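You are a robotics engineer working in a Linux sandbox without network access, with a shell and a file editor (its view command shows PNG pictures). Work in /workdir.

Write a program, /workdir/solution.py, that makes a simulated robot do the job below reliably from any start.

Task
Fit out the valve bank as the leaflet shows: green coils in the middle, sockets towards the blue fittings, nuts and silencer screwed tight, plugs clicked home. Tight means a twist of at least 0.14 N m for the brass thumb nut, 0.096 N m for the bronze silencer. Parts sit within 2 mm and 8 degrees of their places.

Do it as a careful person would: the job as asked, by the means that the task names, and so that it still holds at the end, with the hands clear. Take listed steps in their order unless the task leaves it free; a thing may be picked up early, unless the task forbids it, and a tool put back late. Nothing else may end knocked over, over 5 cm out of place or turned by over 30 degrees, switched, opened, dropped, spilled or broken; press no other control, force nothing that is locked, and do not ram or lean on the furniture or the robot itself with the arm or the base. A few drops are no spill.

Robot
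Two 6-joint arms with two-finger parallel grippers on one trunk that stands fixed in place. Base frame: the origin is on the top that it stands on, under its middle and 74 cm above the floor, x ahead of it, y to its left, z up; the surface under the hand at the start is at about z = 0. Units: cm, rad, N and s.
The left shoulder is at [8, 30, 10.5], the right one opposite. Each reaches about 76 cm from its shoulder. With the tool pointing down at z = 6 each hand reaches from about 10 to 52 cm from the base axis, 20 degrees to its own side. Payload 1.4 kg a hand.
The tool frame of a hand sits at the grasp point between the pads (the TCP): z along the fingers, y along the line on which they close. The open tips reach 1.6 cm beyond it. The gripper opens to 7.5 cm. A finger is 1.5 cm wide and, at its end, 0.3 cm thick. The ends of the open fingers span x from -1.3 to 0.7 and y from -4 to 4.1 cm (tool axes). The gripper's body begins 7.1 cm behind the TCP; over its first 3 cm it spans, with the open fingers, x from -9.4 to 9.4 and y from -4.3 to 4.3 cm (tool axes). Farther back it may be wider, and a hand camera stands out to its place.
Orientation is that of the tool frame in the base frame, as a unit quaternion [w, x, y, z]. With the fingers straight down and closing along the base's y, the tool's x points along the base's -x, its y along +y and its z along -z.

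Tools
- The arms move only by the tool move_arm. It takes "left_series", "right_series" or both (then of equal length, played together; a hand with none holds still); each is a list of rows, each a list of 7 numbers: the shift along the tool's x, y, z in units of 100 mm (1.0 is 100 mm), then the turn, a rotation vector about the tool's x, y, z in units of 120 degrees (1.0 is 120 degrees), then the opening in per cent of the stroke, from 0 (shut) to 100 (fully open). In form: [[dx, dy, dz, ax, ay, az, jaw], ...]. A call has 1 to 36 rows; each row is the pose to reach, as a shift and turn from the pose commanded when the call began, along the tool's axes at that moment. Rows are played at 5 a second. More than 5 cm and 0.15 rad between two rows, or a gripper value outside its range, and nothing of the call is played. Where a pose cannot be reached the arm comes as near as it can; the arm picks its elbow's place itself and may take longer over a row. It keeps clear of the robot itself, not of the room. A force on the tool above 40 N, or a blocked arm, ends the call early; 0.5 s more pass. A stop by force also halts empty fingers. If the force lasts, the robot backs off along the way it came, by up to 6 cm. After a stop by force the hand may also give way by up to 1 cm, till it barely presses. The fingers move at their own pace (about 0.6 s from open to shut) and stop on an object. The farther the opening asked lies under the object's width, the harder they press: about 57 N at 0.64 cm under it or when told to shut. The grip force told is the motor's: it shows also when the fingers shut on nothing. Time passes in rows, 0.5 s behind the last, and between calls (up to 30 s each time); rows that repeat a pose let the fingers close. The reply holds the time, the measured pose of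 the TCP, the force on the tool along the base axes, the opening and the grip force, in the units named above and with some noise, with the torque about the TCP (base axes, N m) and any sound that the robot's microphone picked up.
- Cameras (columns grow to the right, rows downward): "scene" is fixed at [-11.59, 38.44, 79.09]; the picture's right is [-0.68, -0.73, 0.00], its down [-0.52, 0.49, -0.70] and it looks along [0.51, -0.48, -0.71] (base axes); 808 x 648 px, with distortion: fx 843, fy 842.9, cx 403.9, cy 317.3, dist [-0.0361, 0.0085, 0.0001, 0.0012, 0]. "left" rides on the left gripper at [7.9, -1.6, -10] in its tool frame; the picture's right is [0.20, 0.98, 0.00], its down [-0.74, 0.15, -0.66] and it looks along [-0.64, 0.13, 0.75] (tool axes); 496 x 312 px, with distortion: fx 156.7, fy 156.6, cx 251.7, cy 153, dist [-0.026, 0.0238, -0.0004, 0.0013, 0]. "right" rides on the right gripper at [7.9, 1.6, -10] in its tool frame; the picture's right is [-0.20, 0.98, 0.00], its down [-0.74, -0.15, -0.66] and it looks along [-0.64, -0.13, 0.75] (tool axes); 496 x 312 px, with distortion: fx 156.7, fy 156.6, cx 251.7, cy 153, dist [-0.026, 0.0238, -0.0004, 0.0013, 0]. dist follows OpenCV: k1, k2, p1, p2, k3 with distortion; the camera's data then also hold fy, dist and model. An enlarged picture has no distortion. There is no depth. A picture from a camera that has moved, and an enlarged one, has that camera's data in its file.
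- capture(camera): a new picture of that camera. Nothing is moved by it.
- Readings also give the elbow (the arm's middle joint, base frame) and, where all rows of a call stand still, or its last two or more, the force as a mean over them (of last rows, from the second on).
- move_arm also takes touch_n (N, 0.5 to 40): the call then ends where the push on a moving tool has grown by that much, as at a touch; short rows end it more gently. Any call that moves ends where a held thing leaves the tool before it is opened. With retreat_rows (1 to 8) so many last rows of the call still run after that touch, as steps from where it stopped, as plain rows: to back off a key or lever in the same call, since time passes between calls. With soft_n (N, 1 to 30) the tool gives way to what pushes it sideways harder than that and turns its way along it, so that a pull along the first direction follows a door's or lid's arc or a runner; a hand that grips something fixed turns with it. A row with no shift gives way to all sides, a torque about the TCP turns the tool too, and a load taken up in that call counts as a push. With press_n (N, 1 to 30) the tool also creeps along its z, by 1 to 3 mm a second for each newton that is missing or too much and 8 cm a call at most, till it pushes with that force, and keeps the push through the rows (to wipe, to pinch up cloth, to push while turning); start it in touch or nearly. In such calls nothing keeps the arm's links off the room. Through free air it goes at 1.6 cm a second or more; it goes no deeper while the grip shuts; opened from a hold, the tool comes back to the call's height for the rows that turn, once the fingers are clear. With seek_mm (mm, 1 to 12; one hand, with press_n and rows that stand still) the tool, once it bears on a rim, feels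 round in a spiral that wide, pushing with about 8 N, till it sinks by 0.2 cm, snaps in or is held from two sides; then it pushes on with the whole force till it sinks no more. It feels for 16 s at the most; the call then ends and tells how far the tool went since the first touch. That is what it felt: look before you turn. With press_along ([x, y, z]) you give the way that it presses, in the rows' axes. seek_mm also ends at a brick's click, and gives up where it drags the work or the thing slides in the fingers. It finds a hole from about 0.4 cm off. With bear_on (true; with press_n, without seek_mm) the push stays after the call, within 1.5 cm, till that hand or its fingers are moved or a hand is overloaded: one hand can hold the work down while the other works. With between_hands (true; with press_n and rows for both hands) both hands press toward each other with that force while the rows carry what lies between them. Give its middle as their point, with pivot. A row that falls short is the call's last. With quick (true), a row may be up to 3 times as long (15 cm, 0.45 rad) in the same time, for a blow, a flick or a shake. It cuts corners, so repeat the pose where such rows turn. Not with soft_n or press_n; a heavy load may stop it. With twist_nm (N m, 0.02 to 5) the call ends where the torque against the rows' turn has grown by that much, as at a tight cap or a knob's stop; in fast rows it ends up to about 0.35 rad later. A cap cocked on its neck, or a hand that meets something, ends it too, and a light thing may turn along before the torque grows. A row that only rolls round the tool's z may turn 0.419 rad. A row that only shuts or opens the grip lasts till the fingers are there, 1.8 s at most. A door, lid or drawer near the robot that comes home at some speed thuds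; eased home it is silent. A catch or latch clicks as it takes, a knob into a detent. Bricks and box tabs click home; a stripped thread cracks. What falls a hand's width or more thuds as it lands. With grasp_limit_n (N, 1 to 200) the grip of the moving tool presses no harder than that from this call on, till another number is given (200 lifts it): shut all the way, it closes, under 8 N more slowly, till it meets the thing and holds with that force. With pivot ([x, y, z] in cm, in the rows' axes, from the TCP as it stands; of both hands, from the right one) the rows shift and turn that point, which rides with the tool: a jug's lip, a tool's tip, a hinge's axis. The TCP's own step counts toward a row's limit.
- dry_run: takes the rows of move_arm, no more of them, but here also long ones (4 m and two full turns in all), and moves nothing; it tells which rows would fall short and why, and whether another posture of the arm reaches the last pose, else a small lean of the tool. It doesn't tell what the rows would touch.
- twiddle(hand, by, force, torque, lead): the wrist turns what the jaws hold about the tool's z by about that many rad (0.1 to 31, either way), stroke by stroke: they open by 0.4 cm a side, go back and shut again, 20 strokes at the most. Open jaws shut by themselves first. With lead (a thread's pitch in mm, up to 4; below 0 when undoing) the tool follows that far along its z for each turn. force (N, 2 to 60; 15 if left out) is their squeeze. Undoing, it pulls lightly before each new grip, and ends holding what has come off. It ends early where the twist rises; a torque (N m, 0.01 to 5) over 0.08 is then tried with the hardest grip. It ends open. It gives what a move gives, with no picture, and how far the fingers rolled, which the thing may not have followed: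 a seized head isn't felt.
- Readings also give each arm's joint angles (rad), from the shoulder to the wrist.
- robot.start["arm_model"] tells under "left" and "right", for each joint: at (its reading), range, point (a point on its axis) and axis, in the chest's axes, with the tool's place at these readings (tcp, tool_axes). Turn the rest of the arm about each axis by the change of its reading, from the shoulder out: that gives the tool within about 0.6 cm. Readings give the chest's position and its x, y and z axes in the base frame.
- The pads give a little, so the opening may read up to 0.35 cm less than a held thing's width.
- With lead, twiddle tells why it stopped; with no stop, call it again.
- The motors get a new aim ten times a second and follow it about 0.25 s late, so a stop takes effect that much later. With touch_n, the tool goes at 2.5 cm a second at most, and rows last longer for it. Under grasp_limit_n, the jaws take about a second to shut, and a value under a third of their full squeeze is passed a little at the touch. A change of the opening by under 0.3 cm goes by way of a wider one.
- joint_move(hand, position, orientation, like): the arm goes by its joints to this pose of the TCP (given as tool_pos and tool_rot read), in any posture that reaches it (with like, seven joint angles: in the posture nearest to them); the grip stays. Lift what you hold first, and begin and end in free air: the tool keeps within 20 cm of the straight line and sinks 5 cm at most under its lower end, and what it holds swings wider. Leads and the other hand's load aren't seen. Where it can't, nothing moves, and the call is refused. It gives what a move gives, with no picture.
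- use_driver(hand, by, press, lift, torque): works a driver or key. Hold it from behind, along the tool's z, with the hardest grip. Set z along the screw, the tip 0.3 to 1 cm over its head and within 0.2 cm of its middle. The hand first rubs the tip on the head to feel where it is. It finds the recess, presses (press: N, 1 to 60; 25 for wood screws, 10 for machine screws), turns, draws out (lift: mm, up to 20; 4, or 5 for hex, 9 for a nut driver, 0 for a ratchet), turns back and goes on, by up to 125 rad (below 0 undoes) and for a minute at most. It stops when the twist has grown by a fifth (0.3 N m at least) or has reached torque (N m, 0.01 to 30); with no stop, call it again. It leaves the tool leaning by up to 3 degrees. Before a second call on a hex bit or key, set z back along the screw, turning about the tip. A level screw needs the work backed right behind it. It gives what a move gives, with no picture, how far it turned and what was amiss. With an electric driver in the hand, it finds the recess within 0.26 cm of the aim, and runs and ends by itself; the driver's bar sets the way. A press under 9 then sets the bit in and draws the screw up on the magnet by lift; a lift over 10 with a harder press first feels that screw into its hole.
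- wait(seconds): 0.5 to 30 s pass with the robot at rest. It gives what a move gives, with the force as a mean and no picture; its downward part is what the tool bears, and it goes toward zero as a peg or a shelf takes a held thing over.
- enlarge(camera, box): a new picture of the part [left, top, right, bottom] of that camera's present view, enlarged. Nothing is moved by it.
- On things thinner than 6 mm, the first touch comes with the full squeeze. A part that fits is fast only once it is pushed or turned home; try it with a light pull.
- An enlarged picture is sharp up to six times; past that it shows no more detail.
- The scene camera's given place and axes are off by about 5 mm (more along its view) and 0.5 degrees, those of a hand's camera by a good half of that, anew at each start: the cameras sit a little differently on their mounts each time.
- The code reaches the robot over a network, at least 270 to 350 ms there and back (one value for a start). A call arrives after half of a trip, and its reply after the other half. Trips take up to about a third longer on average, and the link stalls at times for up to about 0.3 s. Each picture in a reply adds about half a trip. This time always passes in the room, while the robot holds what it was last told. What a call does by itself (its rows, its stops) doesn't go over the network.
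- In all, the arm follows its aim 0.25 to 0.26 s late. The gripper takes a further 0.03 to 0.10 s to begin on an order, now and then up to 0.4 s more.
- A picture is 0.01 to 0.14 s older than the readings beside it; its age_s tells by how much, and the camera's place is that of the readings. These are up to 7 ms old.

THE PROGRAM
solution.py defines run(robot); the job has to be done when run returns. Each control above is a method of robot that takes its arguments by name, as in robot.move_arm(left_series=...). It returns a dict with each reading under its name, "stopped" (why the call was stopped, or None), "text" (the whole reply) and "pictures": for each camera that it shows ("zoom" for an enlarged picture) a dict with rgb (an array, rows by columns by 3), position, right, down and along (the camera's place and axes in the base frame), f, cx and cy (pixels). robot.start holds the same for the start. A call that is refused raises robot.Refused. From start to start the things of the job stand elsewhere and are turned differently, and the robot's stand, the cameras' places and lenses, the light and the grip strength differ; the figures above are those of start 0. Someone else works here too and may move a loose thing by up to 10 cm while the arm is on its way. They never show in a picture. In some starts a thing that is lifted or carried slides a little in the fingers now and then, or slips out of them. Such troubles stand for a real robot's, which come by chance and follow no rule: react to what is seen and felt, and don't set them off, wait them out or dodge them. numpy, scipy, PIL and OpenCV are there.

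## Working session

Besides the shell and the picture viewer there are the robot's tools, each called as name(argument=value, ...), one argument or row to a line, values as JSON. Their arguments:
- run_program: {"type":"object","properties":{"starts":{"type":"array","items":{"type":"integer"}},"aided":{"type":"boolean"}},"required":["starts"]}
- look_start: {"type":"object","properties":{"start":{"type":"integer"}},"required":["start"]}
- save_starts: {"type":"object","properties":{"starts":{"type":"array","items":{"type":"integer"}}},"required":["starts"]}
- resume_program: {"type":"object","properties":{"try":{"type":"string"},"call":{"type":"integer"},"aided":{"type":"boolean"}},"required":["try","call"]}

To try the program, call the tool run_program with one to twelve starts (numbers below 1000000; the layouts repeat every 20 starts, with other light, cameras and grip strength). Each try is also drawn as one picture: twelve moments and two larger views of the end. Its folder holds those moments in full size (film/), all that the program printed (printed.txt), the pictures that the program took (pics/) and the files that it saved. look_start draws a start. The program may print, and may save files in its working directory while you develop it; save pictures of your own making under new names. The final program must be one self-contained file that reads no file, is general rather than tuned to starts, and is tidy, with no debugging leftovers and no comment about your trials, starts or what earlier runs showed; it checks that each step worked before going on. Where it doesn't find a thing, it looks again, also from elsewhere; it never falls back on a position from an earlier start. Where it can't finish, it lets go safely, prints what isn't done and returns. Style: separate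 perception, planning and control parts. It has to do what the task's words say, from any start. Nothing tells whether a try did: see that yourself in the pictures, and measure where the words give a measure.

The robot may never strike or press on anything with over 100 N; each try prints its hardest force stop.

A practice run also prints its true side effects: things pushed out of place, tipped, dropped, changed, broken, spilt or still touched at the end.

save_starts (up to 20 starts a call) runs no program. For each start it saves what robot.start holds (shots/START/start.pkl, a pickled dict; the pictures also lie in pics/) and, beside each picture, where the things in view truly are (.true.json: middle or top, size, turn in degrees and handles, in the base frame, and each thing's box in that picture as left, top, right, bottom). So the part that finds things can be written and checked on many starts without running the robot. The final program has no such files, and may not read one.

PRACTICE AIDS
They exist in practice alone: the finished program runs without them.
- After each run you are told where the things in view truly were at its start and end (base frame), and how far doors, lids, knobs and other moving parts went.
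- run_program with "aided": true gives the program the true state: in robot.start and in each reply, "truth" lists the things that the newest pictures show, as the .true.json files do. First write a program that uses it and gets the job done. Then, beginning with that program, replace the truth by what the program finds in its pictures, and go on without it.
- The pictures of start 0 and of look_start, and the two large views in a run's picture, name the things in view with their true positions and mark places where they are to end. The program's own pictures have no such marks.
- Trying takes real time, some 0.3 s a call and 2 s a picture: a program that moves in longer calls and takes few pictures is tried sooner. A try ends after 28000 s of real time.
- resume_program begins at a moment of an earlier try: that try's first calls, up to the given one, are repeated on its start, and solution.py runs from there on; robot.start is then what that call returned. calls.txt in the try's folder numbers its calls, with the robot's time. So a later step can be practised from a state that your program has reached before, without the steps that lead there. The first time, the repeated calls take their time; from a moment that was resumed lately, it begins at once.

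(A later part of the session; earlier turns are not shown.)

```bash
cd /workdir/dev; cat z_dev.py y_drop.py lib.py; cat p1b_things.py
```

```text
# ---- development only
import pickle, time, traceback, builtins
np.set_printoptions(precision=2, suppress=True, linewidth=200)
LOG = {'calls': [], 'close': [], 'truth': {}, 'marks': []}
OUT = open('log.txt', 'w')
def say(*a): builtins.print('%d %.0f' % (len(LOG['calls']), LOG.get('t', 0)), *a, file=OUT, flush=True)
class Spy:
    def __init__(s, r): s.r = r; s.start = r.start; s.Refused = r.Refused; s.npic = 0
    def __getattr__(s, n):
        def f(**k):
            r = getattr(s.r, n)(**k); LOG['t'] = r.get('t', LOG.get('t', 0))
            LOG['calls'].append((n, k, {a: b for a, b in r.items() if a != 'pictures'}))
            if 'truth' in r: LOG['truth'] = r['truth']
            if r.get('stopped') or 'press_n' in k or (n != 'enlarge' and words(r)): say('  >', n, {a: b for a, b in k.items() if 'series' not in a}, '|', (r.get('stopped') or '').replace('; the commanded pose is now the measured one', ''), '|', words(r))
            return r
        return f
def words(r):
    return ' / '.join(l for l in r['text'].split('\n') if l.strip() and 'joints allow' not in l and not l.startswith('stopped') and not any(l.startswith(p) for p in ('left_', 'right_', 'chest', 't:')))[:400]
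def tag(sh):
    for k in KINDS:
        if sh is k.shape: return k.name
    if sh is UPPER_ARM_SHAPE: return 'link' 
    return 'board' if sh is BOARD_SHAPE else round(2 * abs(sh.solids[0][0][0, 1]), 2)
def spy_closeup(cls):
    init, rec = Closeup.__init__, cls.recognise
    def recognise(s, kinds, expected=None):
        t = time.process_time(); r = rec(s, kinds, expected); P = s.picture
        LOG['close'].append(dict(call=len(LOG['calls']), cls=cls.__name__, jpg=cv2.imencode('.jpg', P.rgb, [1, 96])[1], focal=P.focal, centre=P.centre, args=s.args, hiders=[(tag(a), b, c) for a, b, c in s.hiders],
            floor=s.floor, kinds=[k.name for k in kinds], expected=expected and expected.frame, result=(r.kind.name, r.frame, r.likely, r.support), truth=LOG['truth']))
        e = gap(r.frame, expected.frame) if expected else None
        say(cls.__name__, len(LOG['close']) - 1, r.kind.name, int(r.likely) + int(r.sure), r.middle, 'tilt %.0f' % (angle_between(r.frame[:3, 2], Z) / DEG), np.array([r.match, r.support]), ('moved', r.middle - expected.middle, e[3:] / DEG) if expected else '')
        return r
    cls.recognise = recognise
_init = Closeup.__init__
def init(s, picture, camera, white, place, half, hiders, floor=0.0): s.args = (camera, white, place, half); _init(s, picture, camera, white, place, half, hiders, floor)
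Closeup.__init__ = init; spy_closeup(Closeup); spy_closeup(HeldCloseup); spy_closeup(SeatCloseup)
_locate = Eye.locate
_fe = fit_edges
def fit_edges(shape, frame, pictures, *a, **k):
    r = _fe(shape, frame, pictures, *a, **k)
    if shape is BOARD_SHAPE and (len(pictures) > 1 or r.support > LOG['fit'].support): LOG['fit'] = r
    return r
def locate(s, pictures):
    LOG['fit'] = Fit(inverse(s.camera)); T = s.arm.tool; ok = _locate(s, pictures); f = LOG.pop('fit'); a, n, e = f.support, f.count, gap(inverse(s.mount @ f.frame), T); say('locate', s.arm.side, ok, '%.2f' % a, n, e[:3], e[3:] / DEG, 'at', s.arm.tool[:3, 3]); return ok
Eye.locate = locate
_play = Arm.play
def play(s, aims, **o):
    q0 = s.joints; a0 = s.aim; r = _play(s, aims, **o); LOG['marks'].append((len(LOG['calls']), s.side, q0, s.linkage.solve(np.array([a0, *aims])), s.joints, s.tool, r[s.side + '_wrist_force'], s.width)); return r
Arm.play = play
def dev(main):
    def run(robot):
        t = time.process_time()
        try: main(Spy(robot))
        except BaseException as e:
            say(traceback.format_exc()); builtins.print(traceback.format_exc()[-200:])
        say('cpu', time.process_time() - t); pickle.dump(LOG, open('log.pkl', 'wb'))
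    return run
KN = {k.name: k for k in KINDS}
def pk(p): return p and (p.kind.name, p.frame)
def upk(p): return p and Part(KN[p[0]], p[1], 1, .7, .7)
def save(job, name):
    sc = job.scene
    st = dict(call=len(LOG['calls']), loose=[pk(p) for p in sc.loose], fitted=[pk(p) for p in sc.fitted], leaflet=sc.leaflet, bare=np.packbits(sc.bare), posts=sc.posts, start=LOG['start'], site=LOG.get('site', 0), done=[s.name for s in job.done],
              arms=[dict(cal={k: v for k, v in vars(a.calibration).items() if k != 'linkage'}, arm=dict(read=a.read, posture=a.posture, aim=a.aim, opening=a.opening, width=a.width, parked=a.parked), held=pk(a.held), failures=a.failures,
                         eye={k: getattr(a.eye, k) for k in ('told_mount', 'mount', 'white', 'size', 'located')}) for a in job.arms])
    LOG.setdefault('states', {})[name] = st; say('STATE', name); pickle.dump(LOG['states'], open('states.pkl', 'wb'))
def keep_start(robot): LOG['start'] = {k: v for k, v in robot.start.items() if k not in ('pictures', 'truth', 'text')}
def restore(robot, st):
    job = Job.__new__(Job); job.troubles = (Setback, robot.Refused); sc = job.scene = Scene(); LOG['start'] = st['start']
    sc.loose, sc.fitted = [upk(p) for p in st['loose']], [upk(p) for p in st['fitted']]
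    sc.leaflet, sc.leaflet_found, sc.posts = st['leaflet'], True, st['posts']; sc.bare = np.unpackbits(st['bare']).reshape(MAP_SIZE) > 0
    job.arms = []; job.started = None; job.route = None; job.tries = 0; job.done = [s for s in STEPS if s.name in st.get('done', [])]
    for side, s in zip(('left', 'right'), st['arms']):
        a = Arm.__new__(Arm); a.robot, a.side, a.failures, a.snapped = robot, side, [], False; a.linkage = Linkage(st['start'], side); a.calibration = Calibration(a.linkage, np.eye(4))
        vars(a.calibration).update(s['cal']); vars(a).update(s['arm']); a.held = upk(s['held'])
        a.eye = Eye.__new__(Eye); vars(a.eye).update(s['eye'], robot=robot, arm=a, scene=sc); job.arms.append(a)
    job.views = {arm: itertools.cycle(SURVEY_VIEWS + SEARCH_VIEWS) for arm in job.arms}
    return job
def true_of(job, kind, place):
    """the true middle, in the site frame, of the part of this kind nearest to the place"""
    T = LOG['truth'] or []
    for t in T:
        if t['name'] == 'valve board': LOG['site'] = np.array([t['centre'][0] - 5.5, t['centre'][1], 0])
        if t['name'] == 'valve manifold': LOG['site'] = np.array([t['centre'][0] + .2, t['centre'][1], 0]) if 'site' not in LOG else LOG['site']
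    c = [(np.array(t['centre']) - LOG.get('site', 0), t['tilt'], t['yaw']) for t in T if t['name'].split()[-1] == kind.name.split()[-1]]
    return min(c, key=lambda t: norm(t[0] - place), default=None)
def resume(robot, run, name):
    st = pickle.load(open(f'/workdir/runs/{run}/states.pkl', 'rb'))[name]; job = restore(robot, st); LOG['truth'] = robot.start.get('truth')
    LOG['site'] = st.get('site', 0); return job

import builtins
def print(*a): say('!!', *a); builtins.print(*a)
def spy_job(name, after):
    f = getattr(Job, name)
    def g(job, *a, **k):
        r = f(job, *a, **k); after(job, r, *a); return r
    setattr(Job, name, g)
def held_truth(job, arm):
    est = apply(arm.tool, arm.held.middle); t = true_of(job, arm.held.kind, est)
    return ('est', est) + (('err', est - t[0], 'tilt', t[1], 'yaw', t[2]) if t else ())
def stock(job):
    out = []
    for p in job.scene.loose:
        t = true_of(job, p.kind, p.middle); out.append('%s %s %.0f e%.1f' % (p.kind.name[:3], p.middle.round(0), angle_between(p.frame[:3, 2], Z) / DEG, norm(t[0] - p.middle) if t else -1))
    return out
spy_job('survey', lambda job, r: (say('survey missing', [job.missing(k) for k in KINDS], 'leaflet', job.scene.leaflet[:2, 3], stock(job)), save(job, 'survey')))
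spy_job('pick', lambda job, r, part, arm, grasp: say('# picked', arm.side, part.kind.name, part.middle, 'lean %.0f' % (angle_between((part.frame @ grasp.frame)[:3, 2], -Z) / DEG), 'w', arm.width, *held_truth(job, arm)))
spy_job('line_up', lambda job, r, arm, target, h, tol: say('# lined', target[:3, 3], 'lean %.0f' % (angle_between(r[:3, 2], -Z) / DEG), *held_truth(job, arm)))
spy_job('look_at_held', lambda job, r, arm, target: say('height %.2f' % r, *held_truth(job, arm)))
spy_job('insert', lambda job, r, arm, step, target: say('# inserted', step.name, *held_truth(job, arm)))
spy_job('set_down', lambda job, r, arm, target: (say('# set down', target[:3, 3], 'tilt %.0f' % (angle_between(target[:3, 2], Z) / DEG)), save(job, 'down %d' % len(LOG['calls']))))
spy_job('put_aside', lambda job, r, arm: say('# put aside'))
spy_job('stroke', lambda job, r, arm, step, tool, first, last, *a: say('stroke %.1f %.1f' % (first, last), r, 'w', arm.gripped, 'off', gap(arm.tool, tool)[:3], true_of(job, step.kind, step.seat[:3, 3])))
spy_job('secure', lambda job, r, step: (say('# DONE', step.name, true_of(job, step.kind, apply(step.seat, step.kind.shape.middle))), save(job, step.name)))
spy_job('recover', lambda job, r, step: (say('# recovered; missing', [job.missing(k) for k in KINDS]), save(job, 'rec %d' % len(LOG['calls'])) if not job.started and not any(a.held for a in job.arms) else 0))
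_fast = Arm.holds_fast
def holds_fast(s):
    n = len(LOG['marks']); z = s.tool[2, 3]; r = _fast(s); say('# fast', r, '%.2f' % (LOG['marks'][n][5][2, 3] - z)); return r
Arm.holds_fast = holds_fast
_pick = Route.pick
def rpick(s, frame, preferred=None):
    t = time.process_time(); r = _pick(s, frame, preferred); say('route', s.part.middle, 'cost %.2f' % r[0], r[1] and r[1].side, 'cpu %.1f' % (time.process_time() - t)); return r
Route.pick = rpick
whole = run
def go_on(job, steps=None):
    for step in steps or STEPS:
        if step not in job.done and not job.complete(step): break
    job.withdraw(); print('done', len(job.done))
@dev
def run(robot):
    keep_start(robot); LOG['truth'] = robot.start.get('truth'); true_of(None, NUT, 0); whole(robot)

# ---- development only: lets held parts fall on purpose, to practise the recovery
import random
DROPS = {'black coil': 3, 'green coil': 3}
LAST = 4
_follow = Arm.follow
def follow(s, waypoints, pace=1.0, shake=0.0):
    rng = LOG.setdefault('rng', random.Random(float(s.read[0, 3])))
    if s.held and pace == 1.0 and DROPS.get(s.held.kind.name, 0) > 0 and rng.random() < .65:
        aims = s.linkage.tool(spaced(s.linkage, [s.linkage.solve(s.aim), *waypoints], pace))[:36]
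        k = rng.randrange(min(3, len(aims) - 1), len(aims)); DROPS[s.held.kind.name] -= 1
        s.play(aims[:k + 1]); say('!! DROP', s.held.kind.name, k, len(aims), apply(s.tool, s.held.middle))
        s.open(min(s.width + 1.5, 7.5)); s.shut()
        raise Setback('dropped')
    return _follow(s, waypoints, pace, shake)
Arm.follow = follow
STEPS = STEPS[:LAST]
import os
os.environ['OPENBLAS_NUM_THREADS']='1'
import glob,pickle,time,sys,json
exec(compile(''.join(open(f).read() for f in sorted(glob.glob('/workdir/dev/p[0-9]*.py'),key=lambda f:f.replace('_','!'))),'all','exec'))
np.set_printoptions(precision=2,suppress=True,linewidth=170)
def draw(pic,items,k=1,hiders=(),gam=1):
    im=cv2.resize(np.uint8(255*(pic.rgb[...,::-1]/255.)**gam),None,fx=k,fy=k,interpolation=cv2.INTER_CUBIC)
    for sh,fr in items:
        P,T=seen_lines(sh,fr,hiders)
        a=(pic.project(apply(fr,P-.04*T))+.5)*k-.5;b=(pic.project(apply(fr,P+.04*T))+.5)*k-.5
        for u,v in zip(a,b):
            if abs(u).max()<5000: cv2.line(im,tuple((u*16).astype(int)),tuple((v*16).astype(int)),(255,0,255),1,cv2.LINE_AA,4)
    return im
def rpose(r,h):
    w,x,y,z=r[h+'_tool_rot']
    return pose(Rotation.from_quat([x,y,z,w]).as_matrix(),r[h+'_tool_pos'])
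def sheet(ims,n,f='/workdir/v/a.png'):
    ims=list(ims)
    while len(ims)%n: ims.append(ims[0]*0)
    cv2.imwrite(f,np.vstack([np.hstack(ims[i:i+n]) for i in range(0,len(ims),n)]))
def RP(d): return read_picture({'pictures':{'zoom':d}})
KN={k.name:k for k in KINDS}
def shape_of(t): return UPPER_ARM_SHAPE if t=='link' else KN[t].shape if t in KN else BOARD_SHAPE if t=='board' else gripper_shape(t)
def load_close(c):
    P=Picture(cv2.imdecode(c['jpg'],1),c['focal'],c['centre']);hid=[(shape_of(a),b,m) for a,b,m in c['hiders']]
    cu=globals()[c['cls']](P,*c['args'],hid,c.get('floor',0));kinds=[KN[k] for k in c['kinds']]
    return cu,kinds,None if c['expected'] is None else Part(KN[c['result'][0]] if len(kinds)>1 else kinds[0],c['expected'])
PAL=np.array([[90,120,60],[140,180,200],[230,230,230],[0,0,0],[0,200,0],[0,120,255],[0,220,220],[60,90,150],[128,128,128],[255,0,255]],np.uint8)
def panel(cu,part,size=250,label=''):
    W=cu.picture.window(apply(cu.into,cu.place),cu.pixel_area**.5*32*apply(cu.into,cu.place)[2]/norm(apply(cu.into,cu.place)),size)
    im=draw(W,[(part.kind.shape,cu.into@part.frame)] if part else [],1,cu.hiders,.7);cv2.putText(im,label,(3,16),0,.5,(255,255,255),1);return im
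def classes(cu,size=250):
    g=cu.gains;return cv2.resize(PAL[np.where(g.max(0)>-.4,g[:8].argmax(0),9)]//np.where(cu.clear,1,2)[...,None].astype(np.uint8),(size,size),interpolation=0)
def LOGOF(r): return pickle.load(open(glob.glob(f'/workdir/runs/{r}/log.pkl')[0],'rb'))
class NoRobot: Refused=KeyError
def offline(run,name):
    src=open('/workdir/dev/z_dev.py').read();g=globals();g['LOG']={}
    exec(src[src.index('def pk(p)'):src.index('def true_of')],g)
    return restore(NoRobot(),pickle.load(open(f'/workdir/runs/{run}/states.pkl','rb'))[name])


MAT, BOARD, PALE, BLACK, GREEN, ORANGE, BRASS, BRONZE, GREY = range(9)

# The site frame lies on the table under the manifold's middle, with x away from the blue fittings.
BOARD_TOP, BLOCK_TOP = 1.5, 3.99
BOARD_EDGES = (-7.5, 18.4, -27.4, 27.4)
STEM_PITCH, STEM_HEIGHT = 5.2, 4.04
STEMS = [shift(1.725, index * STEM_PITCH, BLOCK_TOP) for index in (2, 1, 0, -1)]
PORT = shift(1.70, -10.59, BLOCK_TOP)
RING = shift(12.03, -20.0, BOARD_TOP)
COIL_HEIGHT = 2.98
SOCKET = shift(-3.21, 0, 0.68)
SOCKET_RIM = 1.44


def board_shape():
    """The board with the manifold and the empty holders."""
    shape = Shape(0.25)
    shape.prism(rectangle(*BOARD_EDGES, 0), rectangle(*BOARD_EDGES, BOARD_TOP), BOARD, "upper", 1.0)
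    shape.loop(rectangle(-6.99, -5.58, -4.51, 4.51, BOARD_TOP), 0.4)
    frame, block = (-4.61, 4.61, -13.86, 13.86), (-3.75, 3.75, -12.98, 12.98)
    shape.prism(rectangle(*frame, BOARD_TOP), rectangle(*frame, 2.64), PALE, "upper", 0.8)
    shape.prism(rectangle(*block, BOARD_TOP), rectangle(*block, BLOCK_TOP), PALE, "upper", 0.52)
    shape.loop(rectangle(-2.58, -1.37, -12.43, -8.41, BLOCK_TOP))
    shape.circle(0.507, 0, PORT)
    for stem in STEMS:
        shape.turned([(0.496, 0), (0.496, 2.85)], PALE, [0], stem)
        shape.turned([(0.388, 3.0), (0.388, 3.92), (0.287, STEM_HEIGHT)], BRASS, [2], stem)
        for y in stem[1, 3] + np.array([-1.73, 1.73]):
            foot, ridge = rectangle(-2.09, -0.87, y - 0.18, y + 0.18, BLOCK_TOP), rectangle(-2.09, -0.87, y, y, 4.35)
            shape.prism(foot, ridge, PALE, "")
            for start, end in (foot[:2], foot[2:], foot[::3], (foot[1], ridge[1]), (foot[2], ridge[2])):
                shape.line(start, end)
        fitting = shift(-3.75, stem[1, 3], 3.36) @ spin(-Y * 90 * DEG)
        shape.turned([(0.55, 0), (0.55, 0.96)], PALE, [], fitting)
        shape.turned([(0.5, 0.96), (0.5, 1.35)], PALE, [0, 1], fitting)
        shape.circle(0.31, 1.35, fitting)
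    for x, y in itertools.product((-3.0, 3.5), (-19.0, -25.0)):
        shape.prism(square(1.19, BOARD_TOP, x, y), square(1.19, 2.3, x, y), PALE, "upper", 0.4)
        shape.loop(square(0.79, 2.3, x, y), 0.4)
    shape.turned([(1.1, 0), (1.1, 0.8)], PALE, [1], RING)
    shape.circle(0.535, 0.8, RING)
    for x, y in itertools.product((1.0, 12.5), (18.5, 25.0)):
        shape.turned([(0.38, 0), (0.38, 0.4)], PALE, [1], shift(x, y, BOARD_TOP))
    for y in (-9.0, -3.0, 3.0, 9.0):
        shape.turned([(0.28, 0), (0.28, 0.4)], PALE, [1], shift(12.0, y, BOARD_TOP))
    return shape.finish()


def stems_shape():
    shape = Shape(1.0)
    for stem in STEMS:
        shape.turned([(0.5, 2.7), (0.5, STEM_HEIGHT + 0.1)], BRASS, [], stem)
    return shape.finish()


def coil_shape(colour):
    """A coil, from the foot of its bore, with its socket towards -x."""
    shape = Shape(0.2)
    x, floor = SOCKET[0, 3], 0.5
    shape.prism(rectangle(-1.7, 1.67, -1.48, 1.48, 0), rectangle(-1.7, 1.67, -1.48, 1.48, COIL_HEIGHT), colour)
    foot, brim = rectangle(-4.7, -1.7, -1.48, 1.48, 0), rectangle(-4.7, -1.7, -1.48, 1.48, 1.34)
    rim, pocket = square(1.43, SOCKET_RIM, x), square(0.77, 1.2, x)
    for ends in ([0, 1], [1, 2], [2, 3], [3, 0]):
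        shape.solid(np.vstack([level[ends] for level in (foot, brim, rim, pocket, square(0.77, 0, x))]), colour)
    shape.solid(np.vstack([square(0.77, 0, x), square(0.77, floor, x)]), colour)
    for level in (foot, brim, rim, pocket):
        shape.loop(level)
    for corner in (0, 3):
        shape.line(foot[corner], brim[corner])
    shape.spot(0.945, COIL_HEIGHT, Z, GREY)
    shape.spot(0.546, COIL_HEIGHT, Z, BLACK)
    shape.spot(0.546, 0, -Z, BLACK)
    for side in (-1, 1):
        shape.mark(rectangle(-1.19, 1.19, 1.0, 2.05, side * 1.48)[:, [0, 2, 1]], side * Y, GREY)
    return shape.finish()


def plug_shape():
    shape = Shape(0.16)
    shape.prism(square(1.01, 0.8), square(1.01, 3.3), ORANGE)
    shape.prism(square(0.735, 0.23), square(0.735, 0.8), BLACK, "lower sides")
    shape.prism(square(0.52, 0), square(0.735, 0.23), BLACK, "lower")
    shape.turned([(0.28, 3.3), (0.28, 3.4)], PALE, [1])
    return shape.finish()


def nut_shape():
    shape = Shape(0.16)
    shape.turned([(1.03, 0), (1.08, 0.06), (1.08, 1.15), (0.99, 1.23), (0.76, 1.38)], BRASS, [0, 1, 3, 4])
    shape.circle(0.42, 0)
    return shape.finish()


def silencer_shape():
    shape = Shape(0.16)
    shape.turned([(0.37, 0), (0.48, 0.12), (0.48, 0.8)], BRASS, [0])
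    shape.prism(ring(1.04, 0.78, 6), ring(1.04, 1.62, 6), BRASS)
    shape.turned([(0.8, 1.62), (0.8, 3.42), (0.67, 3.6)], BRONZE, [0, 2])
    return shape.finish()


def leaflet_shape():
    """The leaflet, from the middle of its foot; it leans towards +x."""
    shape = Shape(0.8)
    foot = np.array([[0, -21.0, 0], [0, 21.0, 0]])
    face = np.vstack([foot, foot[::-1] + 29.7 * turn(Y * 27 * DEG) @ Z])
    shape.solid(np.vstack([face, face + 0.2 * X]), PALE)
    shape.loop(face)
    return shape.finish()


def finger_sections(width, side):
    """Three cross sections of a finger in the tool frame, from its tip up."""
    sections = []
    for z, thickness in ((1.587, 0.279), (-1.28, 0.644), (-6.26, 2.41)):
        share = (1.587 - z) / 7.85
        inside = width / 2 + 0.17 * share
        front, back = 0.693 + 0.34 * share, -0.604 - 5.9 * share
        sections.append(rectangle(front, back, side * inside, side * (inside + thickness), z))
    return sections


@functools.lru_cache(maxsize=None)
def gripper_shape(width):
    """The fingers at this opening and the body behind them, in the tool frame."""
    shape = Shape(0.2)
    for side in (-1, 1):
        tip, middle, top = finger_sections(width, side)
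        shape.prism(tip, middle, BLACK, "sides", 0.25)
        shape.prism(middle, top, BLACK, "sides", 0.3)
        shape.loop(tip, 0.11)
        shape.line(top[0], top[3], 0.3)
    shape.prism(rectangle(-9.4, 1.2, -5.2, 5.2, -6.3), rectangle(-9.4, 1.2, -5.2, 5.2, -10), BLACK, "")
    shape.prism(rectangle(-9.0, -0.6, -3.6, 3.6, -10), rectangle(-13.0, -0.6, -3.6, 3.6, -20), BLACK, "")
    return shape.finish()


def ground(points):
    """The height of the table, the board or the manifold under these points."""
    x, y = points[..., 0], points[..., 1]
    on_board = (x > BOARD_EDGES[0]) & (x < BOARD_EDGES[1]) & (y > BOARD_EDGES[2]) & (y < BOARD_EDGES[3])
    return np.where((np.abs(x) < 3.75) & (np.abs(y) < 12.98), BLOCK_TOP, np.where(on_board, BOARD_TOP, 0.0))


class Kind:
    """A kind of part.

    `rests` are the directions in its own frame that can point up while it lies on a flat surface, from upright to
    upside down. It looks the same after 1 / `folds` of a turn about its z. Each of its `holds` is the line along
    which the jaws close, its width there, the point to grip, and the ways in which the fingertips may stand to that
    point: how far past it, and how far towards the camera. `spares` are poorer holds, for a part that is hemmed in.
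    """

    def __init__(self, name, shape, colours, count, folds, rests, holds, spares):
        self.name, self.shape, self.colours, self.count = name, shape, colours, count
        self.folds, self.rests, self.holds = folds, rests, holds
        self.spares = [(closing, width, point, [(0.5, 0), (0.1, 0)]) for closing, width, point in spares]
        self.copies = axis_spins(2, np.arange(folds) * 2 * np.pi / folds)

    def turned_up(self, up, step):
        """The rotations that point this direction of it up, `step` apart round the vertical."""
        period = 2 * np.pi / self.folds if abs(up[2]) > 0.5 else 2 * np.pi
        return [turn(Z * yaw) @ swing(up, Z) for yaw in np.arange(0, period - 1e-3, step)]

    def attitudes(self):
        """Rotations, evenly spread, of which no two look alike."""
        step = (30 if self.folds == 1 else 18) * DEG
        slants = np.arange(step / 2, np.pi, step)
        return [turn(Z * yaw) @ turn(Y * slant) @ turn(Z * twist) for slant in slants
                for yaw in np.linspace(0, 2 * np.pi, round(2 * np.pi * np.sin(slant) / step), endpoint=False)
                for twist in np.arange(0, 2 * np.pi / self.folds - 1e-3, step)]

    def lean(self, frame):
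        """By what angle it is off lying flat."""
        if self.folds > 4:
            return min(abs(angle_between(frame[2, :3], Z) - angle_between(up, Z)) for up in self.rests)
        return min(angle_between((frame @ copy)[2, :3], up) for copy in self.copies for up in self.rests)

    def set_down(self, rotation, place, floor=0.0):
        """Its pose when it is lowered to the ground or a higher floor, so turned, with its middle over this place."""
        frame = pose(rotation, np.r_[place[:2], 0] - rotation @ self.shape.middle)
        points = apply(frame, self.shape.corners)
        heights = np.maximum(ground(points * 0.9 + 0.1 * np.r_[place[:2], 0]), floor)
        return shift(z=np.max(heights - points[:, 2])) @ frame


COIL_HOLDS = [(Y, 2.96, (-0.2, 0, 1.9), [(0.9, 0), (0.1, 0)]), (X, 3.37, (0, 0, 2.6), [(0.8, 0), (0.45, 0)]),
              (Z, 2.98, (0.2, 0, 1.49), [(0.9, 0)])]
COIL_SPARES = ([(Y, 2.96, (x, 0, 2.2)) for x in (-0.9, 0.9)] + [(Y, 2.96, (x, 0, 0.7)) for x in (0.9, -0.8, -2.4, -3.9)]
               + [(X, 6.37, (-1.51, y, 0.7)) for y in (-0.7, 0, 0.7)] + [(X, 3.37, (0, y, 2.4)) for y in (-0.7, 0.7)]
               + [(Z, 2.98, (x, y, 1.49)) for x in (-0.9, 0.9) for y in (-0.7, 0.7)]
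               + [(Z, 1.44, (x, y, 0.72)) for x in (-2.8, -4.0) for y in (-0.9, 0.9)])
BLACK_COIL = Kind("black coil", coil_shape(BLACK), [BLACK], 2, 1, [Z, Y, -Y, -X, -Z], COIL_HOLDS, COIL_SPARES)
GREEN_COIL = Kind("green coil", coil_shape(GREEN), [GREEN], 2, 1, [Z, Y, -Y, -X, -Z], COIL_HOLDS, COIL_SPARES)
PLUG = Kind("plug", plug_shape(), [ORANGE], 4, 4, [Z, X, -Z],
            [(Y, 2.05, (0, 0, 2.4), [(1.0, 0.35), (0.65, 0), (0.35, 0)])],
            [(Y, 2.05, (0, 0, 1.4)), (Y, 2.05, (0, 0, 2.9)), (Z, 3.4, (0, 0, 1.7))])
NUT = Kind("nut", nut_shape(), [BRASS], 4, 24, [Z, X, -Z], [(Y, 2.17, (0, 0, 0.75), [(0.5, 0), (0.3, 0), (0.1, 0)])],
           [(Z, 1.38, (0, 0, 0.69))])
SILENCER = Kind("silencer", silencer_shape(), [BRASS, BRONZE], 1, 24, [Z, unit(Y - 0.07 * Z), -Z],
                [(Y, 1.62, (0, 0, 2.75), [(0.85, 0), (0.5, 0), (0.15, 0)])],
                [(Y, 2.08, (0, 0, 1.2)), (Z, 3.6, (0, 0, 1.8))])
KINDS = [BLACK_COIL, GREEN_COIL, PLUG, NUT, SILENCER]
BOARD_SHAPE, STEMS_SHAPE, LEAFLET_SHAPE = board_shape(), stems_shape(), leaflet_shape()
```

```bash
cd /workdir/dev; cat p3_recognise.py; cat an17.py
```

```text
# ======================================================================================================================
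# Perception: colours and parts
# ======================================================================================================================

# Each material's log red/green, log blue/green and log brightness, measured from the board's, with their spreads.
TINTS = [(MAT, (-0.55, 0.10, -0.50), (0.07, 0.045, 0.35)), (BOARD, (0.02, -0.02, -0.10), (0.045, 0.045, 0.30)),
         (PALE, (-0.07, 0.15, 0.00), (0.04, 0.05, 0.33)), (BLACK, (-0.06, 0.17, -1.60), (0.08, 0.12, 0.42)),
         (GREEN, (-0.72, -0.29, -0.90), (0.17, 0.07, 0.35)), (GREEN, (-1.15, -0.46, -1.80), (0.28, 0.12, 0.50)),
         (ORANGE, (0.51, -0.78, -0.60), (0.06, 0.22, 0.30)), (ORANGE, (0.37, -0.36, -0.25), (0.06, 0.12, 0.25)),
         (BRASS, (0.15, -0.62, -0.55), (0.05, 0.15, 0.33)), (BRASS, (-0.08, -0.55, -0.90), (0.10, 0.12, 0.30)),
         (BRASS, (0.07, -0.36, -0.05), (0.04, 0.08, 0.20)), (BRONZE, (0.21, -0.36, -0.78), (0.04, 0.06, 0.27)),
         (BRASS, (0.21, -0.85, -2.10), (0.05, 0.22, 0.40)), (ORANGE, (0.60, -1.00, -1.95), (0.07, 0.35, 0.30)),
         (ORANGE, (0.24, -0.05, -0.20), (0.04, 0.08, 0.35)), (BRONZE, (0.29, -0.52, -1.45), (0.04, 0.09, 0.25))]
EDGE_WORTH = 0.3    # a line on an edge counts like a strip of matching colour this wide


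def materials(rgb, white):
    """For each material the chance that a pixel shows it, given the board's colour in this camera."""
    red, green, blue = np.moveaxis(np.log((rgb + np.float32(4)) / np.float32(white + 4)), -1, 0)
    features = red - green, blue - green, (red + green + blue) / 3
    odds = np.zeros((GREY + 1,) + red.shape, np.float32)
    for material, centres, spreads in TINTS:
        distance = sum(((feature - centre) / width) ** 2 for feature, centre, width in zip(features, centres, spreads))
        odds[material] += (1 + distance / 5) ** -4 * float(np.prod(spreads) ** -0.5)
    return odds / (odds.sum(axis=0) + 0.02)


class Part:
    """A part with its pose in the site frame, and how well a picture bears that pose out.

    `score` is how much of the picture it explains, `support` the share of its lines that lie on edges, and `match`
    how well the colours agree, from -1 to 1.
    """

    def __init__(self, kind, frame, score=0.0, support=0.0, match=0.0):
        self.kind, self.frame, self.score, self.support, self.match = kind, frame, score, support, match

    @property
    def sure(self):
        """Whether the picture alone is proof of it."""
        return self.support > max(0.4, 1.05 - self.match)

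    @property
    def likely(self):
        """Whether the picture is proof enough where such a part is expected."""
        return self.support > max(0.33, 0.55 - 0.5 * self.match)

    @property
    def middle(self):
        return apply(self.frame, self.kind.shape.middle)

    @property
    def on_manifold(self):
        return ground(apply(self.frame, self.kind.shape.points)).max() == BLOCK_TOP


class Closeup:
    """An enlarged picture of a place where a part seems to lie, and the search for that part's pose in it.

    `floor` is the height at which the part lies, if that is on top of another one.
    """

    def __init__(self, picture, camera, white, place, half, hiders, floor=0.0):
        self.picture, self.camera, self.into, self.hiders = picture, camera, inverse(camera), hiders
        self.place, self.floor = place, floor
        self.window = picture.window(apply(self.into, place), half)
        rays = self.window.rays(np.indices(self.window.size).T.reshape(-1, 2).astype(float))
        self.clear = picture.shows(picture.project(rays), 0) & ~hidden(rays * self.depths(rays)[:, None], hiders)
        self.clear = self.clear.reshape(self.window.size)
        chances = materials(self.window.rgb, white)
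        chances[[BRASS, BRONZE]] += 0.5 * chances[[BRONZE, BRASS]]
        chances[GREY] = chances[PALE] + 0.7 * chances[BLACK] + 0.5 * chances[BOARD]
        chances[BLACK] += 0.3 * chances[PALE]
        chances[PALE] += 0.5 * chances[BOARD]
        glare = self.window.rgb.mean(axis=2) > 1.15 * white.mean()
        chances[ORANGE] += 0.45 * chances[BOARD] * glare
        self.gains = (2 * chances - 1) * self.clear
        self.pixel_area = (apply(self.into, place)[2] / self.window.focal) ** 2

    def depths(self, rays):
        """How far along each ray something must be, at the most, to hide the part."""
        drop = self.camera[2, 3] - max(ground(self.place), self.floor) - 0.3
        return np.minimum(apply(self.into, self.place)[2], drop / np.maximum(-rays @ self.camera[2, :3], 0.05))

    def belief(self, part):
        """How firmly a fit is held to this pose, and how likely such a pose is."""
        if part.kind.lean(part.frame) > 5 * DEG:
            return spread((0.6, 0.6, 0.4), 15, self.into[:3, :3]), 0.9
        return spread((0.6, 0.6, 0.1), (0.6, 0.6, 15), self.into[:3, :3]), 0.93 if part.frame[2, 2] < -0.5 else 1.0

    def render(self, kind, frame):
        return self.window.paint(self.window.canvas(255), kind.shape, self.into @ frame)

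    def lay(self, kind, rotation, point):
        """The pose on the ground, so turned, in which the part's middle is in line with this point."""
        eye, place = self.camera[:3, 3], point
        for _ in range(2):
            height = apply(kind.set_down(rotation, place, self.floor), kind.shape.middle)[2]
            place = eye + (point - eye) * (height - eye[2]) / (point[2] - eye[2])
        return pose(rotation, place - rotation @ kind.shape.middle)

    def slide(self, kind, rotation, point):
        """The part, so turned, at the place near this point where its colours match best."""
        frame = self.lay(kind, rotation, point)
        image, reach = self.render(kind, frame), 10
        scores = sum(cv2.matchTemplate(np.pad(self.gains[colour], reach), np.float32(image == colour), cv2.TM_CCORR)
                     for colour in np.unique(image)[:-1]) + np.zeros((2 * reach + 1,) * 2)
        middle = apply(self.into @ frame, kind.shape.middle)
        offset = np.array(np.unravel_index(scores.argmax(), scores.shape))[::-1] - reach
        point = apply(self.camera, middle + np.r_[offset * middle[2] / self.window.focal, 0])
        return Part(kind, self.lay(kind, rotation, point), scores.max() * self.pixel_area)

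    def tilt(self, part):
        """The part turned, in any direction, for as long as its colours match better."""
        for step in (20 * DEG, 20 * DEG, 10 * DEG, 10 * DEG):
            trials = [self.slide(part.kind, turn(axis * step) @ part.frame[:3, :3], part.middle)
                      for axis in (X, -X, Y, -Y, Z, -Z)]
            part = max([part] + trials, key=lambda trial: trial.score)
        return part

    def refine(self, part):
        """The part fitted to the picture's edges, and judged by these and by its colours."""
        kind, start, (belief, likelihood) = part.kind, self.into @ part.frame, self.belief(part)
        fit = fit_edges(kind.shape, start, [self.picture], start, belief, self.hiders, 0.2)
        frame = self.camera @ fit.frame
        image = self.render(kind, frame)
        body = image < 255
        gain = np.take_along_axis(self.gains, np.where(body, image, 0)[None], axis=0)[0][body].sum()
        shown = max((body & self.clear).sum(), 1)
        around = (cv2.dilate(np.uint8(body), np.ones((7, 7))) > 0) & ~body
        spill = np.mean(self.gains[kind.colours[0]][around] > 0) if around.any() else 1
        score = gain * self.pixel_area + EDGE_WORTH * (fit.support - 0.35) * fit.count * kind.shape.spacing
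        match = gain / max(shown, 0.7 * body.sum()) - 2 * max(spill - 0.3, 0)
        return Part(kind, frame, score * likelihood, fit.support * min(2 * shown / max(body.sum(), 1), 1), match)

    def best(self, leads):
        return max(map(self.refine, leads), key=lambda part: part.score, default=None)

    def recognise(self, kinds, expected=None):
        """The part of one of these kinds that explains the picture best: lying flat if it can, else turned any way."""
        leads = []
        for kind, up in ((kind, up) for kind in kinds for up in kind.rests):
            trials = ranked(self.slide(kind, rotation, self.place) for rotation in kind.turned_up(up, 15 * DEG))
            leads += distinct(trials, 3)
        leads = [lead for lead in ranked(leads) if lead.score >= 0.6 * max(one.score for one in leads)][:6]
        if not leads:
            return Part(kinds[0], shift(*self.place))
        tilted = [part for part in ranked(map(self.tilt, leads[:4])) if part.kind.lean(part.frame) > 5 * DEG]
        found = self.best(variants(leads + distinct(tilted, 3)) + ([expected] if expected else []))
        if found.support > 0.66 or found.match < 0.2:
            return found
        trials = ranked(self.slide(found.kind, rotation, found.middle) for rotation in found.kind.attitudes)
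        found = ranked([found, self.best(variants(distinct(trials[:120], 20, 20 * DEG)))])[0]
        for _ in range(2):
            turned = [turn(axis * 10 * DEG) @ found.frame[:3, :3] for axis in (X, -X, Y, -Y, Z, -Z)]
            found = ranked([found, self.best(self.slide(found.kind, one, found.middle) for one in turned)])[0]
        return found


def ranked(parts):
    return sorted(parts, key=lambda part: -part.score)


def distinct(parts, count, angle=35 * DEG):
    """The first few of these parts that are not turned much like one before them."""
    kept = []
    for part in parts:
        turns = (part.frame @ part.kind.copies)[:, :3, :3]
        if all(np.sum(turns * other.frame[:3, :3], axis=(1, 2)).max() < 1 + 2 * np.cos(angle) for other in kept):
            kept.append(part)
    return kept[:count]


def variants(parts):
    """These parts, with each way in which a silencer's hexagon can stand."""
    return [Part(part.kind, part.frame @ spin(Z * yaw * DEG)) for part in parts
            for yaw in ((0, 15, 30, 45) if part.kind is SILENCER else (0,))]


class HeldCloseup(Closeup):
    """A closeup of a part between the jaws. Poses are in the tool frame, where the pads leave it one way to turn."""

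    def depths(self, rays):
        return np.full(len(rays), apply(self.into, self.place)[2] - 0.5)

    def lay(self, kind, rotation, point):
        return pose(rotation, point - rotation @ kind.shape.middle)

    def belief(self, part):
        return spread((0.4, 0.3, 0.4), (2, 10, 2), self.into[:3, :3]), 1.0

    def recognise(self, kinds, expected=None):
        kind, rotation = expected.kind, expected.frame[:3, :3]
        found = self.best(variants([expected, self.slide(kind, rotation, expected.middle)]))
        if found.support > 0.62 and found.likely:
            return found
        trials = [self.slide(kind, turn(Y * angle * DEG) @ rotation, expected.middle) for angle in range(0, 360, 12)]
        other = self.best(variants(distinct(ranked(trials), 5, 20 * DEG)))
        return other if other.score > found.score + 0.2 * abs(found.score) or not found.likely else found


class SeatCloseup(Closeup):
    """A closeup of a part on a stem or in a socket, which leaves it free to stand higher than its seat."""

    def belief(self, part):
        return spread((0.06, 0.06, 0.4), (2, 2, 6), self.into[:3, :3]), 1.0

    def recognise(self, kinds, expected=None):
        raised = [Part(expected.kind, expected.frame @ shift(z=height)) for height in (0, 0.25, 0.5, 0.8)]
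        return self.best(variants(raised))


def find_board(picture, camera):
    """The site frame in the base frame, from the board's outline on the mat."""
    cell, half = 0.5, np.array([22.0, 36.0])
    middle = np.array([(BOARD_EDGES[0] + BOARD_EDGES[1]) / 2, 0, 0])

    def plane(xs, ys):
        return np.stack([*np.meshgrid(xs, ys, indexing="ij"), np.full((len(xs), len(ys)), BOARD_TOP)], axis=-1)

    points = plane(np.arange(-5, 75, cell), np.arange(-65, 65, cell))
    pixels = picture.project(apply(inverse(camera), points))
    red, green, blue = np.moveaxis(cv2.remap(picture.smooth, np.float32(pixels), None, cv2.INTER_LINEAR) + 4, -1, 0)
    mat = (red < 0.75 * green) & (blue < 1.15 * green) & (blue > 0.75 * green)
    wood = (red > 0.95 * green) & (blue < 0.85 * red) & (green > 80)
    found = []
    for yaw in np.arange(-30, 30.1, 1.5) * DEG:
        local = plane(*(np.arange(-one, one + 0.1, cell) for one in half)) @ turn(Z * yaw) + middle
        outside = np.max(np.abs(local - middle)[..., :2] - (BOARD_EDGES[1] - middle[0], BOARD_EDGES[3]), axis=-1)
        inner, outer = (outside < 0) & (outside > -3), (outside > 0) & (outside < 3)
        scores = cv2.matchTemplate(np.float32(wood) - mat, np.float32(inner) - outer, cv2.TM_CCORR)
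        corner = np.unravel_index(scores.argmax(), scores.shape)
        site = pose(turn(Z * yaw), np.r_[points[corner][:2] + half, 0]) @ shift(*-middle)
        found.append((scores.max() / (inner | outer).sum(), site))
    return max(found, key=lambda one: one[0])[1]
from lib import *
job=offline('029_start44','nut 3'); sc=job.scene; base=list(sc.loose)
def tr(kind,R,place,step,z=None):
    p=Part(kind,kind.set_down(R,np.array([*place,0.]))); sc.loose=base+[p]
    t=time.process_time(); Rt=Route(job.arms,sc,p,STEPS[step]); c,arm,g=Rt.pick(p.frame); t1=time.process_time(); s=plan_shove(job.arms,sc,p)
    print(kind.name,p.middle,'cost %.1f'%c,g and (float(g.width),apply(g.frame,Z*1.2),(p.frame@g.frame)[2,1:3]),'| shove %.1f'%s[0],s[1].side,s[2][:3,3],'yaw %.0f'%(heading(-s[2][:3,0])/DEG),s[3],'cpu %.1f %.1f'%(t1-t,time.process_time()-t1))
I=np.eye(3)
tr(NUT,swing(X,Z)@turn(X*0),(19.3,5.1),7); tr(NUT,turn(Z*90*DEG)@swing(X,Z),(19.5,5.1),7); tr(NUT,I,(19.5,5.1),7)
for y in (7.8,2.6,-2.6):
    tr(NUT,I,(1.7,y),7); tr(NUT,turn(Z*90*DEG)@swing(X,Z),(1.,y),7); tr(PLUG,swing(X,Z),(1.7,y),8); tr(SILENCER,swing(X,Z),(1.7,y),12)
tr(NUT,I,(5.75,3),7); tr(PLUG,turn(Z*90*DEG)@swing(X,Z),(5.7,3),8); tr(NUT,I,(-5.8,2.6),7); tr(NUT,I,(-2,2.6),7);tr(NUT,I,(-8.6,2.6),7)
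```

```bash
cd /workdir/dev; cat mock.py; cat ed.py lg.sh cv.py
```

```text
import os,sys
os.environ['OPENBLAS_NUM_THREADS']='1'
os.makedirs('/tmp/mock',exist_ok=True); os.chdir('/tmp/mock')
import glob,pickle,json,random
exec(compile(open('/workdir/solution.py').read(),'/workdir/solution.py','exec'))
REF=pickle.load(open('/workdir/runs/009_start14/states.pkl','rb'))['coil 4']
def layout(n):
    T={}
    for f in glob.glob(f'/workdir/shots/{n}/pics/*.true.json'):
        d=json.load(open(f)); d=d if isinstance(d,list) else d['things']
        for t in d: T[t['name'],tuple(t['centre'])]=t
    T=list(T.values()); parts=[]
    site=[np.array([t['centre'][0]+dx,t['centre'][1]+dy,0]) for nm,dx,dy in (('valve board',-5.5,0),('valve manifold',.7,0),('grey work shirt',-3.4,44.6),('blue work shirt',-2.2,-46.3)) for t in T if t['name']==nm][0]
    for t in T:
        k=[k for k in KINDS if all(w in t['name'] for w in k.name.split())]
        if k:
            k=k[0]; R=turn(Z*(t['yaw']+90)*DEG)@turn((X if k.folds==1 else Y)*t['tilt']*DEG); parts.append(Part(k,pose(R,np.array(t['centre'])-site-R@k.shape.middle),1,.8,1))
    for k in KINDS:
        while sum(p.kind is k for p in parts)<k.count: parts.append(Part(k,k.set_down(np.eye(3),Terrain(type('S',(Scene,),{})() if 0 else mk(parts)).spots(k.shape.radius+1)[3]),1,.8,1))
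    l=[t for t in T if 'leaflet' in t['name']]
    return site,parts,shift(*(np.array(l[0]['centre'])-site-(6.9,0,0))[:2]) if l else shift(22,0)
def mk(parts):
    s=Scene(); s.loose=parts; return s
GH,GB,GM=pickle.load(open('/workdir/dev/boxes2.pkl','rb')); GU=np.array([p for p in itertools.product((-1,-.33,.33,1),repeat=3) if (np.abs(p)==1).sum()>=2])
GH=[(b[0],apply(pose(turn(b[7:10]),b[1:4]),GU*b[4:7]),b[10]) for b in GH]; GB=[(b[0],pose(turn(b[7:10]),b[1:4]),np.array(b[4:7])) for b in GB]
def guard(q,w,L,qo,Lo):
    F=L.frames(q); O=Lo.frames(qo); P=np.vstack([apply(F[k],p+w/2*j*Y) for k,p,j in GH]); d=9
    for k,T,h in GB:
        for Fs in ([shift(*L.foot),shift(*Lo.foot)] if k=='base' else [shift()] if k=='trunk' else [F[k],O[k]]):
            e=np.abs(apply(inverse(Fs@T),P))-h; d=min(d,(np.linalg.norm(np.maximum(e,0),axis=-1)+np.minimum(e.max(-1),0)).min())
    return d-GM
class Refused(Exception): pass
class Mock:
    Refused=Refused
    def __init__(s,n,faults):
        s.start=pickle.load(open(f'/workdir/shots/{n}/start.pkl','rb')); s.site,s.parts,s.leaflet=layout(n); s.t=0; s.faults=faults; s.rng=random.Random(n); s.hits={}
        s.cmd={h:pose(Rotation.from_quat(np.roll(s.start[h+'_tool_rot'],-1)).as_matrix(),s.start[h+'_tool_pos']) for h in('left','right')}; s.at=dict(s.cmd)
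        s.w={h:7.5 for h in s.cmd}; s.held={h:None for h in s.cmd}; s.link={h:Linkage(s.start,h) for h in s.cmd}; s.turned={}
    def reply(s,stopped=None,heard=None):
        r={'t':s.t,'stopped':stopped,'text':''}
        if heard: r['heard']=heard
        for h in s.cmd: r.update({h+'_tool_pos':s.at[h][:3,3],h+'_tool_rot':np.roll(Rotation.from_matrix(s.at[h][:3,:3]).as_quat(),1),h+'_gripper_width':s.w[h],h+'_joint angles':[0]*7,h+'_wrist_force':[0]*3})
        return r
    def tool(s,h): return shift(*-s.site)@s.at[h]
    def joint_move(s,hand,**k): s.cmd[hand]=s.at[hand]; s.t+=1; return s.reply()
    def enlarge(s,**k): return {}
    def seat(s,p): return next((st for st in STEPS if st.kind is p.kind and norm((p.frame-st.seat)[:2,3])<.4 and (p.frame-st.seat)[2,3]<st.depth),None)
    def move_arm(s,left_series=None,right_series=None,quick=False,press_n=0,twist_nm=0,seek_mm=0,grasp_limit_n=0):
        h,rows=('left',left_series) if left_series else ('right',right_series); c0=prev=s.cmd[h]; stopped=heard=None; s.t+=.8+10*bool(seek_mm)
        if not 0<len(rows)<=36 or press_n>30: raise Refused('rows')
        aims=[c0@pose(turn(np.array(r[3:6])*120*DEG),np.array(r[:3])*10) for r in rows]
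        for a,b in zip([c0]+aims,aims):
            g=gap(b,a)
            if norm(g[:3])>5*(1+2*quick) or norm(g[3:])>.15*(1+2*quick): raise Refused('row too long %s'%g)
        for r,a in zip(rows,aims):
            s.t+=.2; s.cmd[h]=s.at[h]=a; q=s.link[h].solve(a); jaw=r[6]*.075
            if s.link[h].room(q)<-.01: s.note('out of range %s'%np.argmin(np.minimum(q-s.link[h].low,s.link[h].high-q)),-s.link[h].room(q))
            s.note('guard',-guard(q*((-1,1,1,1,-1,-1) if h=='left' else 1),s.w[h],s.link['right'],s.link['left'].solve(s.at['left']) if h=='right' else s.link['right'].solve(s.at['right'])*(-1,1,1,1,-1,-1),s.link['left']))
            if s.held[h]:
                p,f=s.held[h]; p.frame=s.tool(h)@f; st=s.seat(p) or s.turned.get(p,[None])[0]
                if st:
                    z=(p.frame-st.seat)[2,3]
                    if st.torque and (p in s.turned or z<st.catch+.05):
                        t=s.turned.setdefault(p,[st,0]); t[1]+=wrap(heading(prev[:3,0])-heading(a[:3,0])); want=max(st.catch-t[1]*.02,0)
                        if t[1]*.02>st.catch and twist_nm: stopped='twist'; t[1]=st.catch/.02
                    elif st.catch and not st.torque and (press_n or p in s.turned): want=0; heard=None if p in s.turned else 'snap'; s.turned[p]=[st,0]
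                    else: want=max(z,st.catch)
                    s.at[h]=shift(z=want-z)@a; p.frame=s.tool(h)@f
                elif s.faults and p.middle[2]>6 and s.rng.random()<.002*s.faults:
                    if s.rng.random()<.5: s.held[h]=p,spin(Y*s.rng.uniform(-.3,.3))@f
                    else:
                        s.held[h]=None; s.w[h]=0; p.frame=p.kind.set_down(s.rng.choice([R for up in p.kind.rests[:2] for R in p.kind.turned_up(up,.4)]),s.rng.choice(Terrain(mk([q for q in s.parts if q is not p])).spots(p.kind.shape.radius+.3))); stopped='left the tool'
                if s.held[h] and jaw>s.w[h]: s.held[h]=None
            if not s.held[h]:
                near=[p for p in s.parts if p.kind.shape.distance(apply(inverse(p.frame)@s.tool(h),[[0,0,1.3]]))[0]<.5]
                if jaw==0 and s.w[h]>0 and near: p=near[0]; s.held[h]=p,inverse(s.tool(h))@p.frame; s.w[h]=float(np.ptp(apply(s.held[h][1],p.kind.shape.solids[-1 if p.kind is SILENCER else 0][0])[:,1]))
                else: s.w[h]=jaw
            pts=apply(s.tool(h),hand_points(round(s.w[h]-JAW_PLAY+.2,1)) if s.w[h]>1.5 and not s.held[h] else hand_points(round(s.w[h]+.3,1)))
            for nm,sh,fr in [(p.kind.name,p.kind.shape,p.frame) for p in s.parts if not(s.held[h] and p is s.held[h][0]) and norm(p.middle-s.tool(h)[:3,3])<16]+[('board',BOARD_SHAPE,shift()),('leaflet',LEAFLET_SHAPE,s.leaflet)]:
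                d=sh.distance(apply(inverse(fr),pts)).min()
                if d<-.02: s.note('hit '+nm,-d)
            prev=a
            if stopped: break
        return s.reply(stopped,heard)
    def note(s,k,v):
        if v>-.3: s.note2(k,v); say('NOTE',k,v,[s.link[h].solve(s.at[h]) for h in s.at],[s.tool(h)[:3,3] for h in s.at])
    def note2(s,k,v): k=(len(JOB[0].done),k); s.hits[k]=max(s.hits.get(k,-9),round(float(v),2))
JOB=[]
_ji=Job.__init__
def ji(j,r): JOB[:]=[j]; _ji(j,r); j.scene.bare=np.unpackbits(REF['bare']).reshape(MAP_SIZE)>0; j.leaflet_poses=M.leaflet[None]; j.leaflet_votes=np.zeros(1)
Job.__init__=ji
read_picture=lambda r:(None,None); find_board=lambda a,b:shift(*M.site)
cp=lambda p,sure=True: Part(p.kind,p.frame.copy(),1,.8,1)
free=lambda: [p for p in M.parts if not any(x and x[0] is p for x in M.held.values())]
def look(e,*z):
    e.located=True; M.t+=.6*(1+len(z))
    if M.faults and z and not e.arm.held and M.rng.random()<.05*M.faults:
        c=[p for p in free() if not M.seat(p) and norm(p.middle-z[0][0])<1]
        if c: c[0].frame=c[0].kind.set_down(c[0].frame[:3,:3],M.rng.choice(Terrain(mk(M.parts)).spots(c[0].kind.shape.radius+.3)))
    return [None]*len(z)
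def closeup(e,kinds,place,picture=None,expected=None):
    c=[p for p in free() if p.kind in kinds and norm(p.middle-place)<1.5]; return cp(c[0]) if c else Part(kinds[0],shift(*place))
Eye.look=look; Eye.find_mount=Eye.map_mat=lambda e:0; Eye.leaflet_evidence=lambda e,f:np.ones(1); Eye.closeup=closeup
Eye.seated_part=lambda e,p: closeup(e,[p.kind],p.middle)
Eye.held_part=lambda e,picture=None: Part(e.arm.held.kind,M.held[e.arm.side][1],1,.8*(M.rng.random()>.02*M.faults),1) if M.held[e.arm.side] else Part(e.arm.held.kind,shift())
Eye.is_gone=lambda e,p: norm(p.middle-e.arm.tool[:3,3])<25 and not closeup(e,[p.kind],p.middle).sure
Eye.strays=lambda e,kinds,*a: [[p.middle] for p in free() if p.kind in kinds and norm((p.middle-e.arm.tool[:3,3])[:2])<25 and all(norm(p.middle-q.middle)>1 for q in e.scene.loose+e.scene.fitted)]
faults=float(sys.argv[1])
for n in map(int,sys.argv[2:]):
    M=Mock(n,faults); OUT=open(f'log{n}.txt','w'); LOG.update(calls=[],close=[],marks=[]); t=time.process_time(); run(M); OUT.close(); L=open(f'log{n}.txt').read()
    builtins.print('==',n,'t %.0f cpu %.0f'%(M.t,time.process_time()-t),'done',len(JOB[0].done),'downs',L.count('# set down'),'aside',L.count('# put aside'),'cost>2:',sorted({l.split('cost ')[1][:4] for l in L.split('\n') if 'route' in l and float(l.split('cost ')[1].split()[0])>3})[-3:],M.hits,flush=True)
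def sub(f,a,b,n=1):
    s=open(f).read(); assert a in s,(f,a); open(f,'w').write(s.replace(a,b) if n==0 else s.replace(a,b,n))
#!/bin/bash
# lg.sh RUN [extra grep -v pattern]
sed 's/array//g; s/np.float64//g; s/  */ /g' /workdir/runs/$1/log.txt | grep -v "locate .* True\|STATE${2:+\\|$2}" | cut -c1-200
from lib import *
ims=[]
for a in sys.argv[1:]:
    r,idx=a.split(':'); L=LOGOF(r)
    for i in map(int,idx.split(',')):
        c=L['close'][i]; cu,kinds,ex=load_close(c); res=Part(KN[c['result'][0]],c['result'][1])
        ims.append(np.vstack([panel(cu,None,220,'%s %d'%(r[-2:],i)),panel(cu,res,220),classes(cu,220)]))
sheet(ims,len(ims))
```

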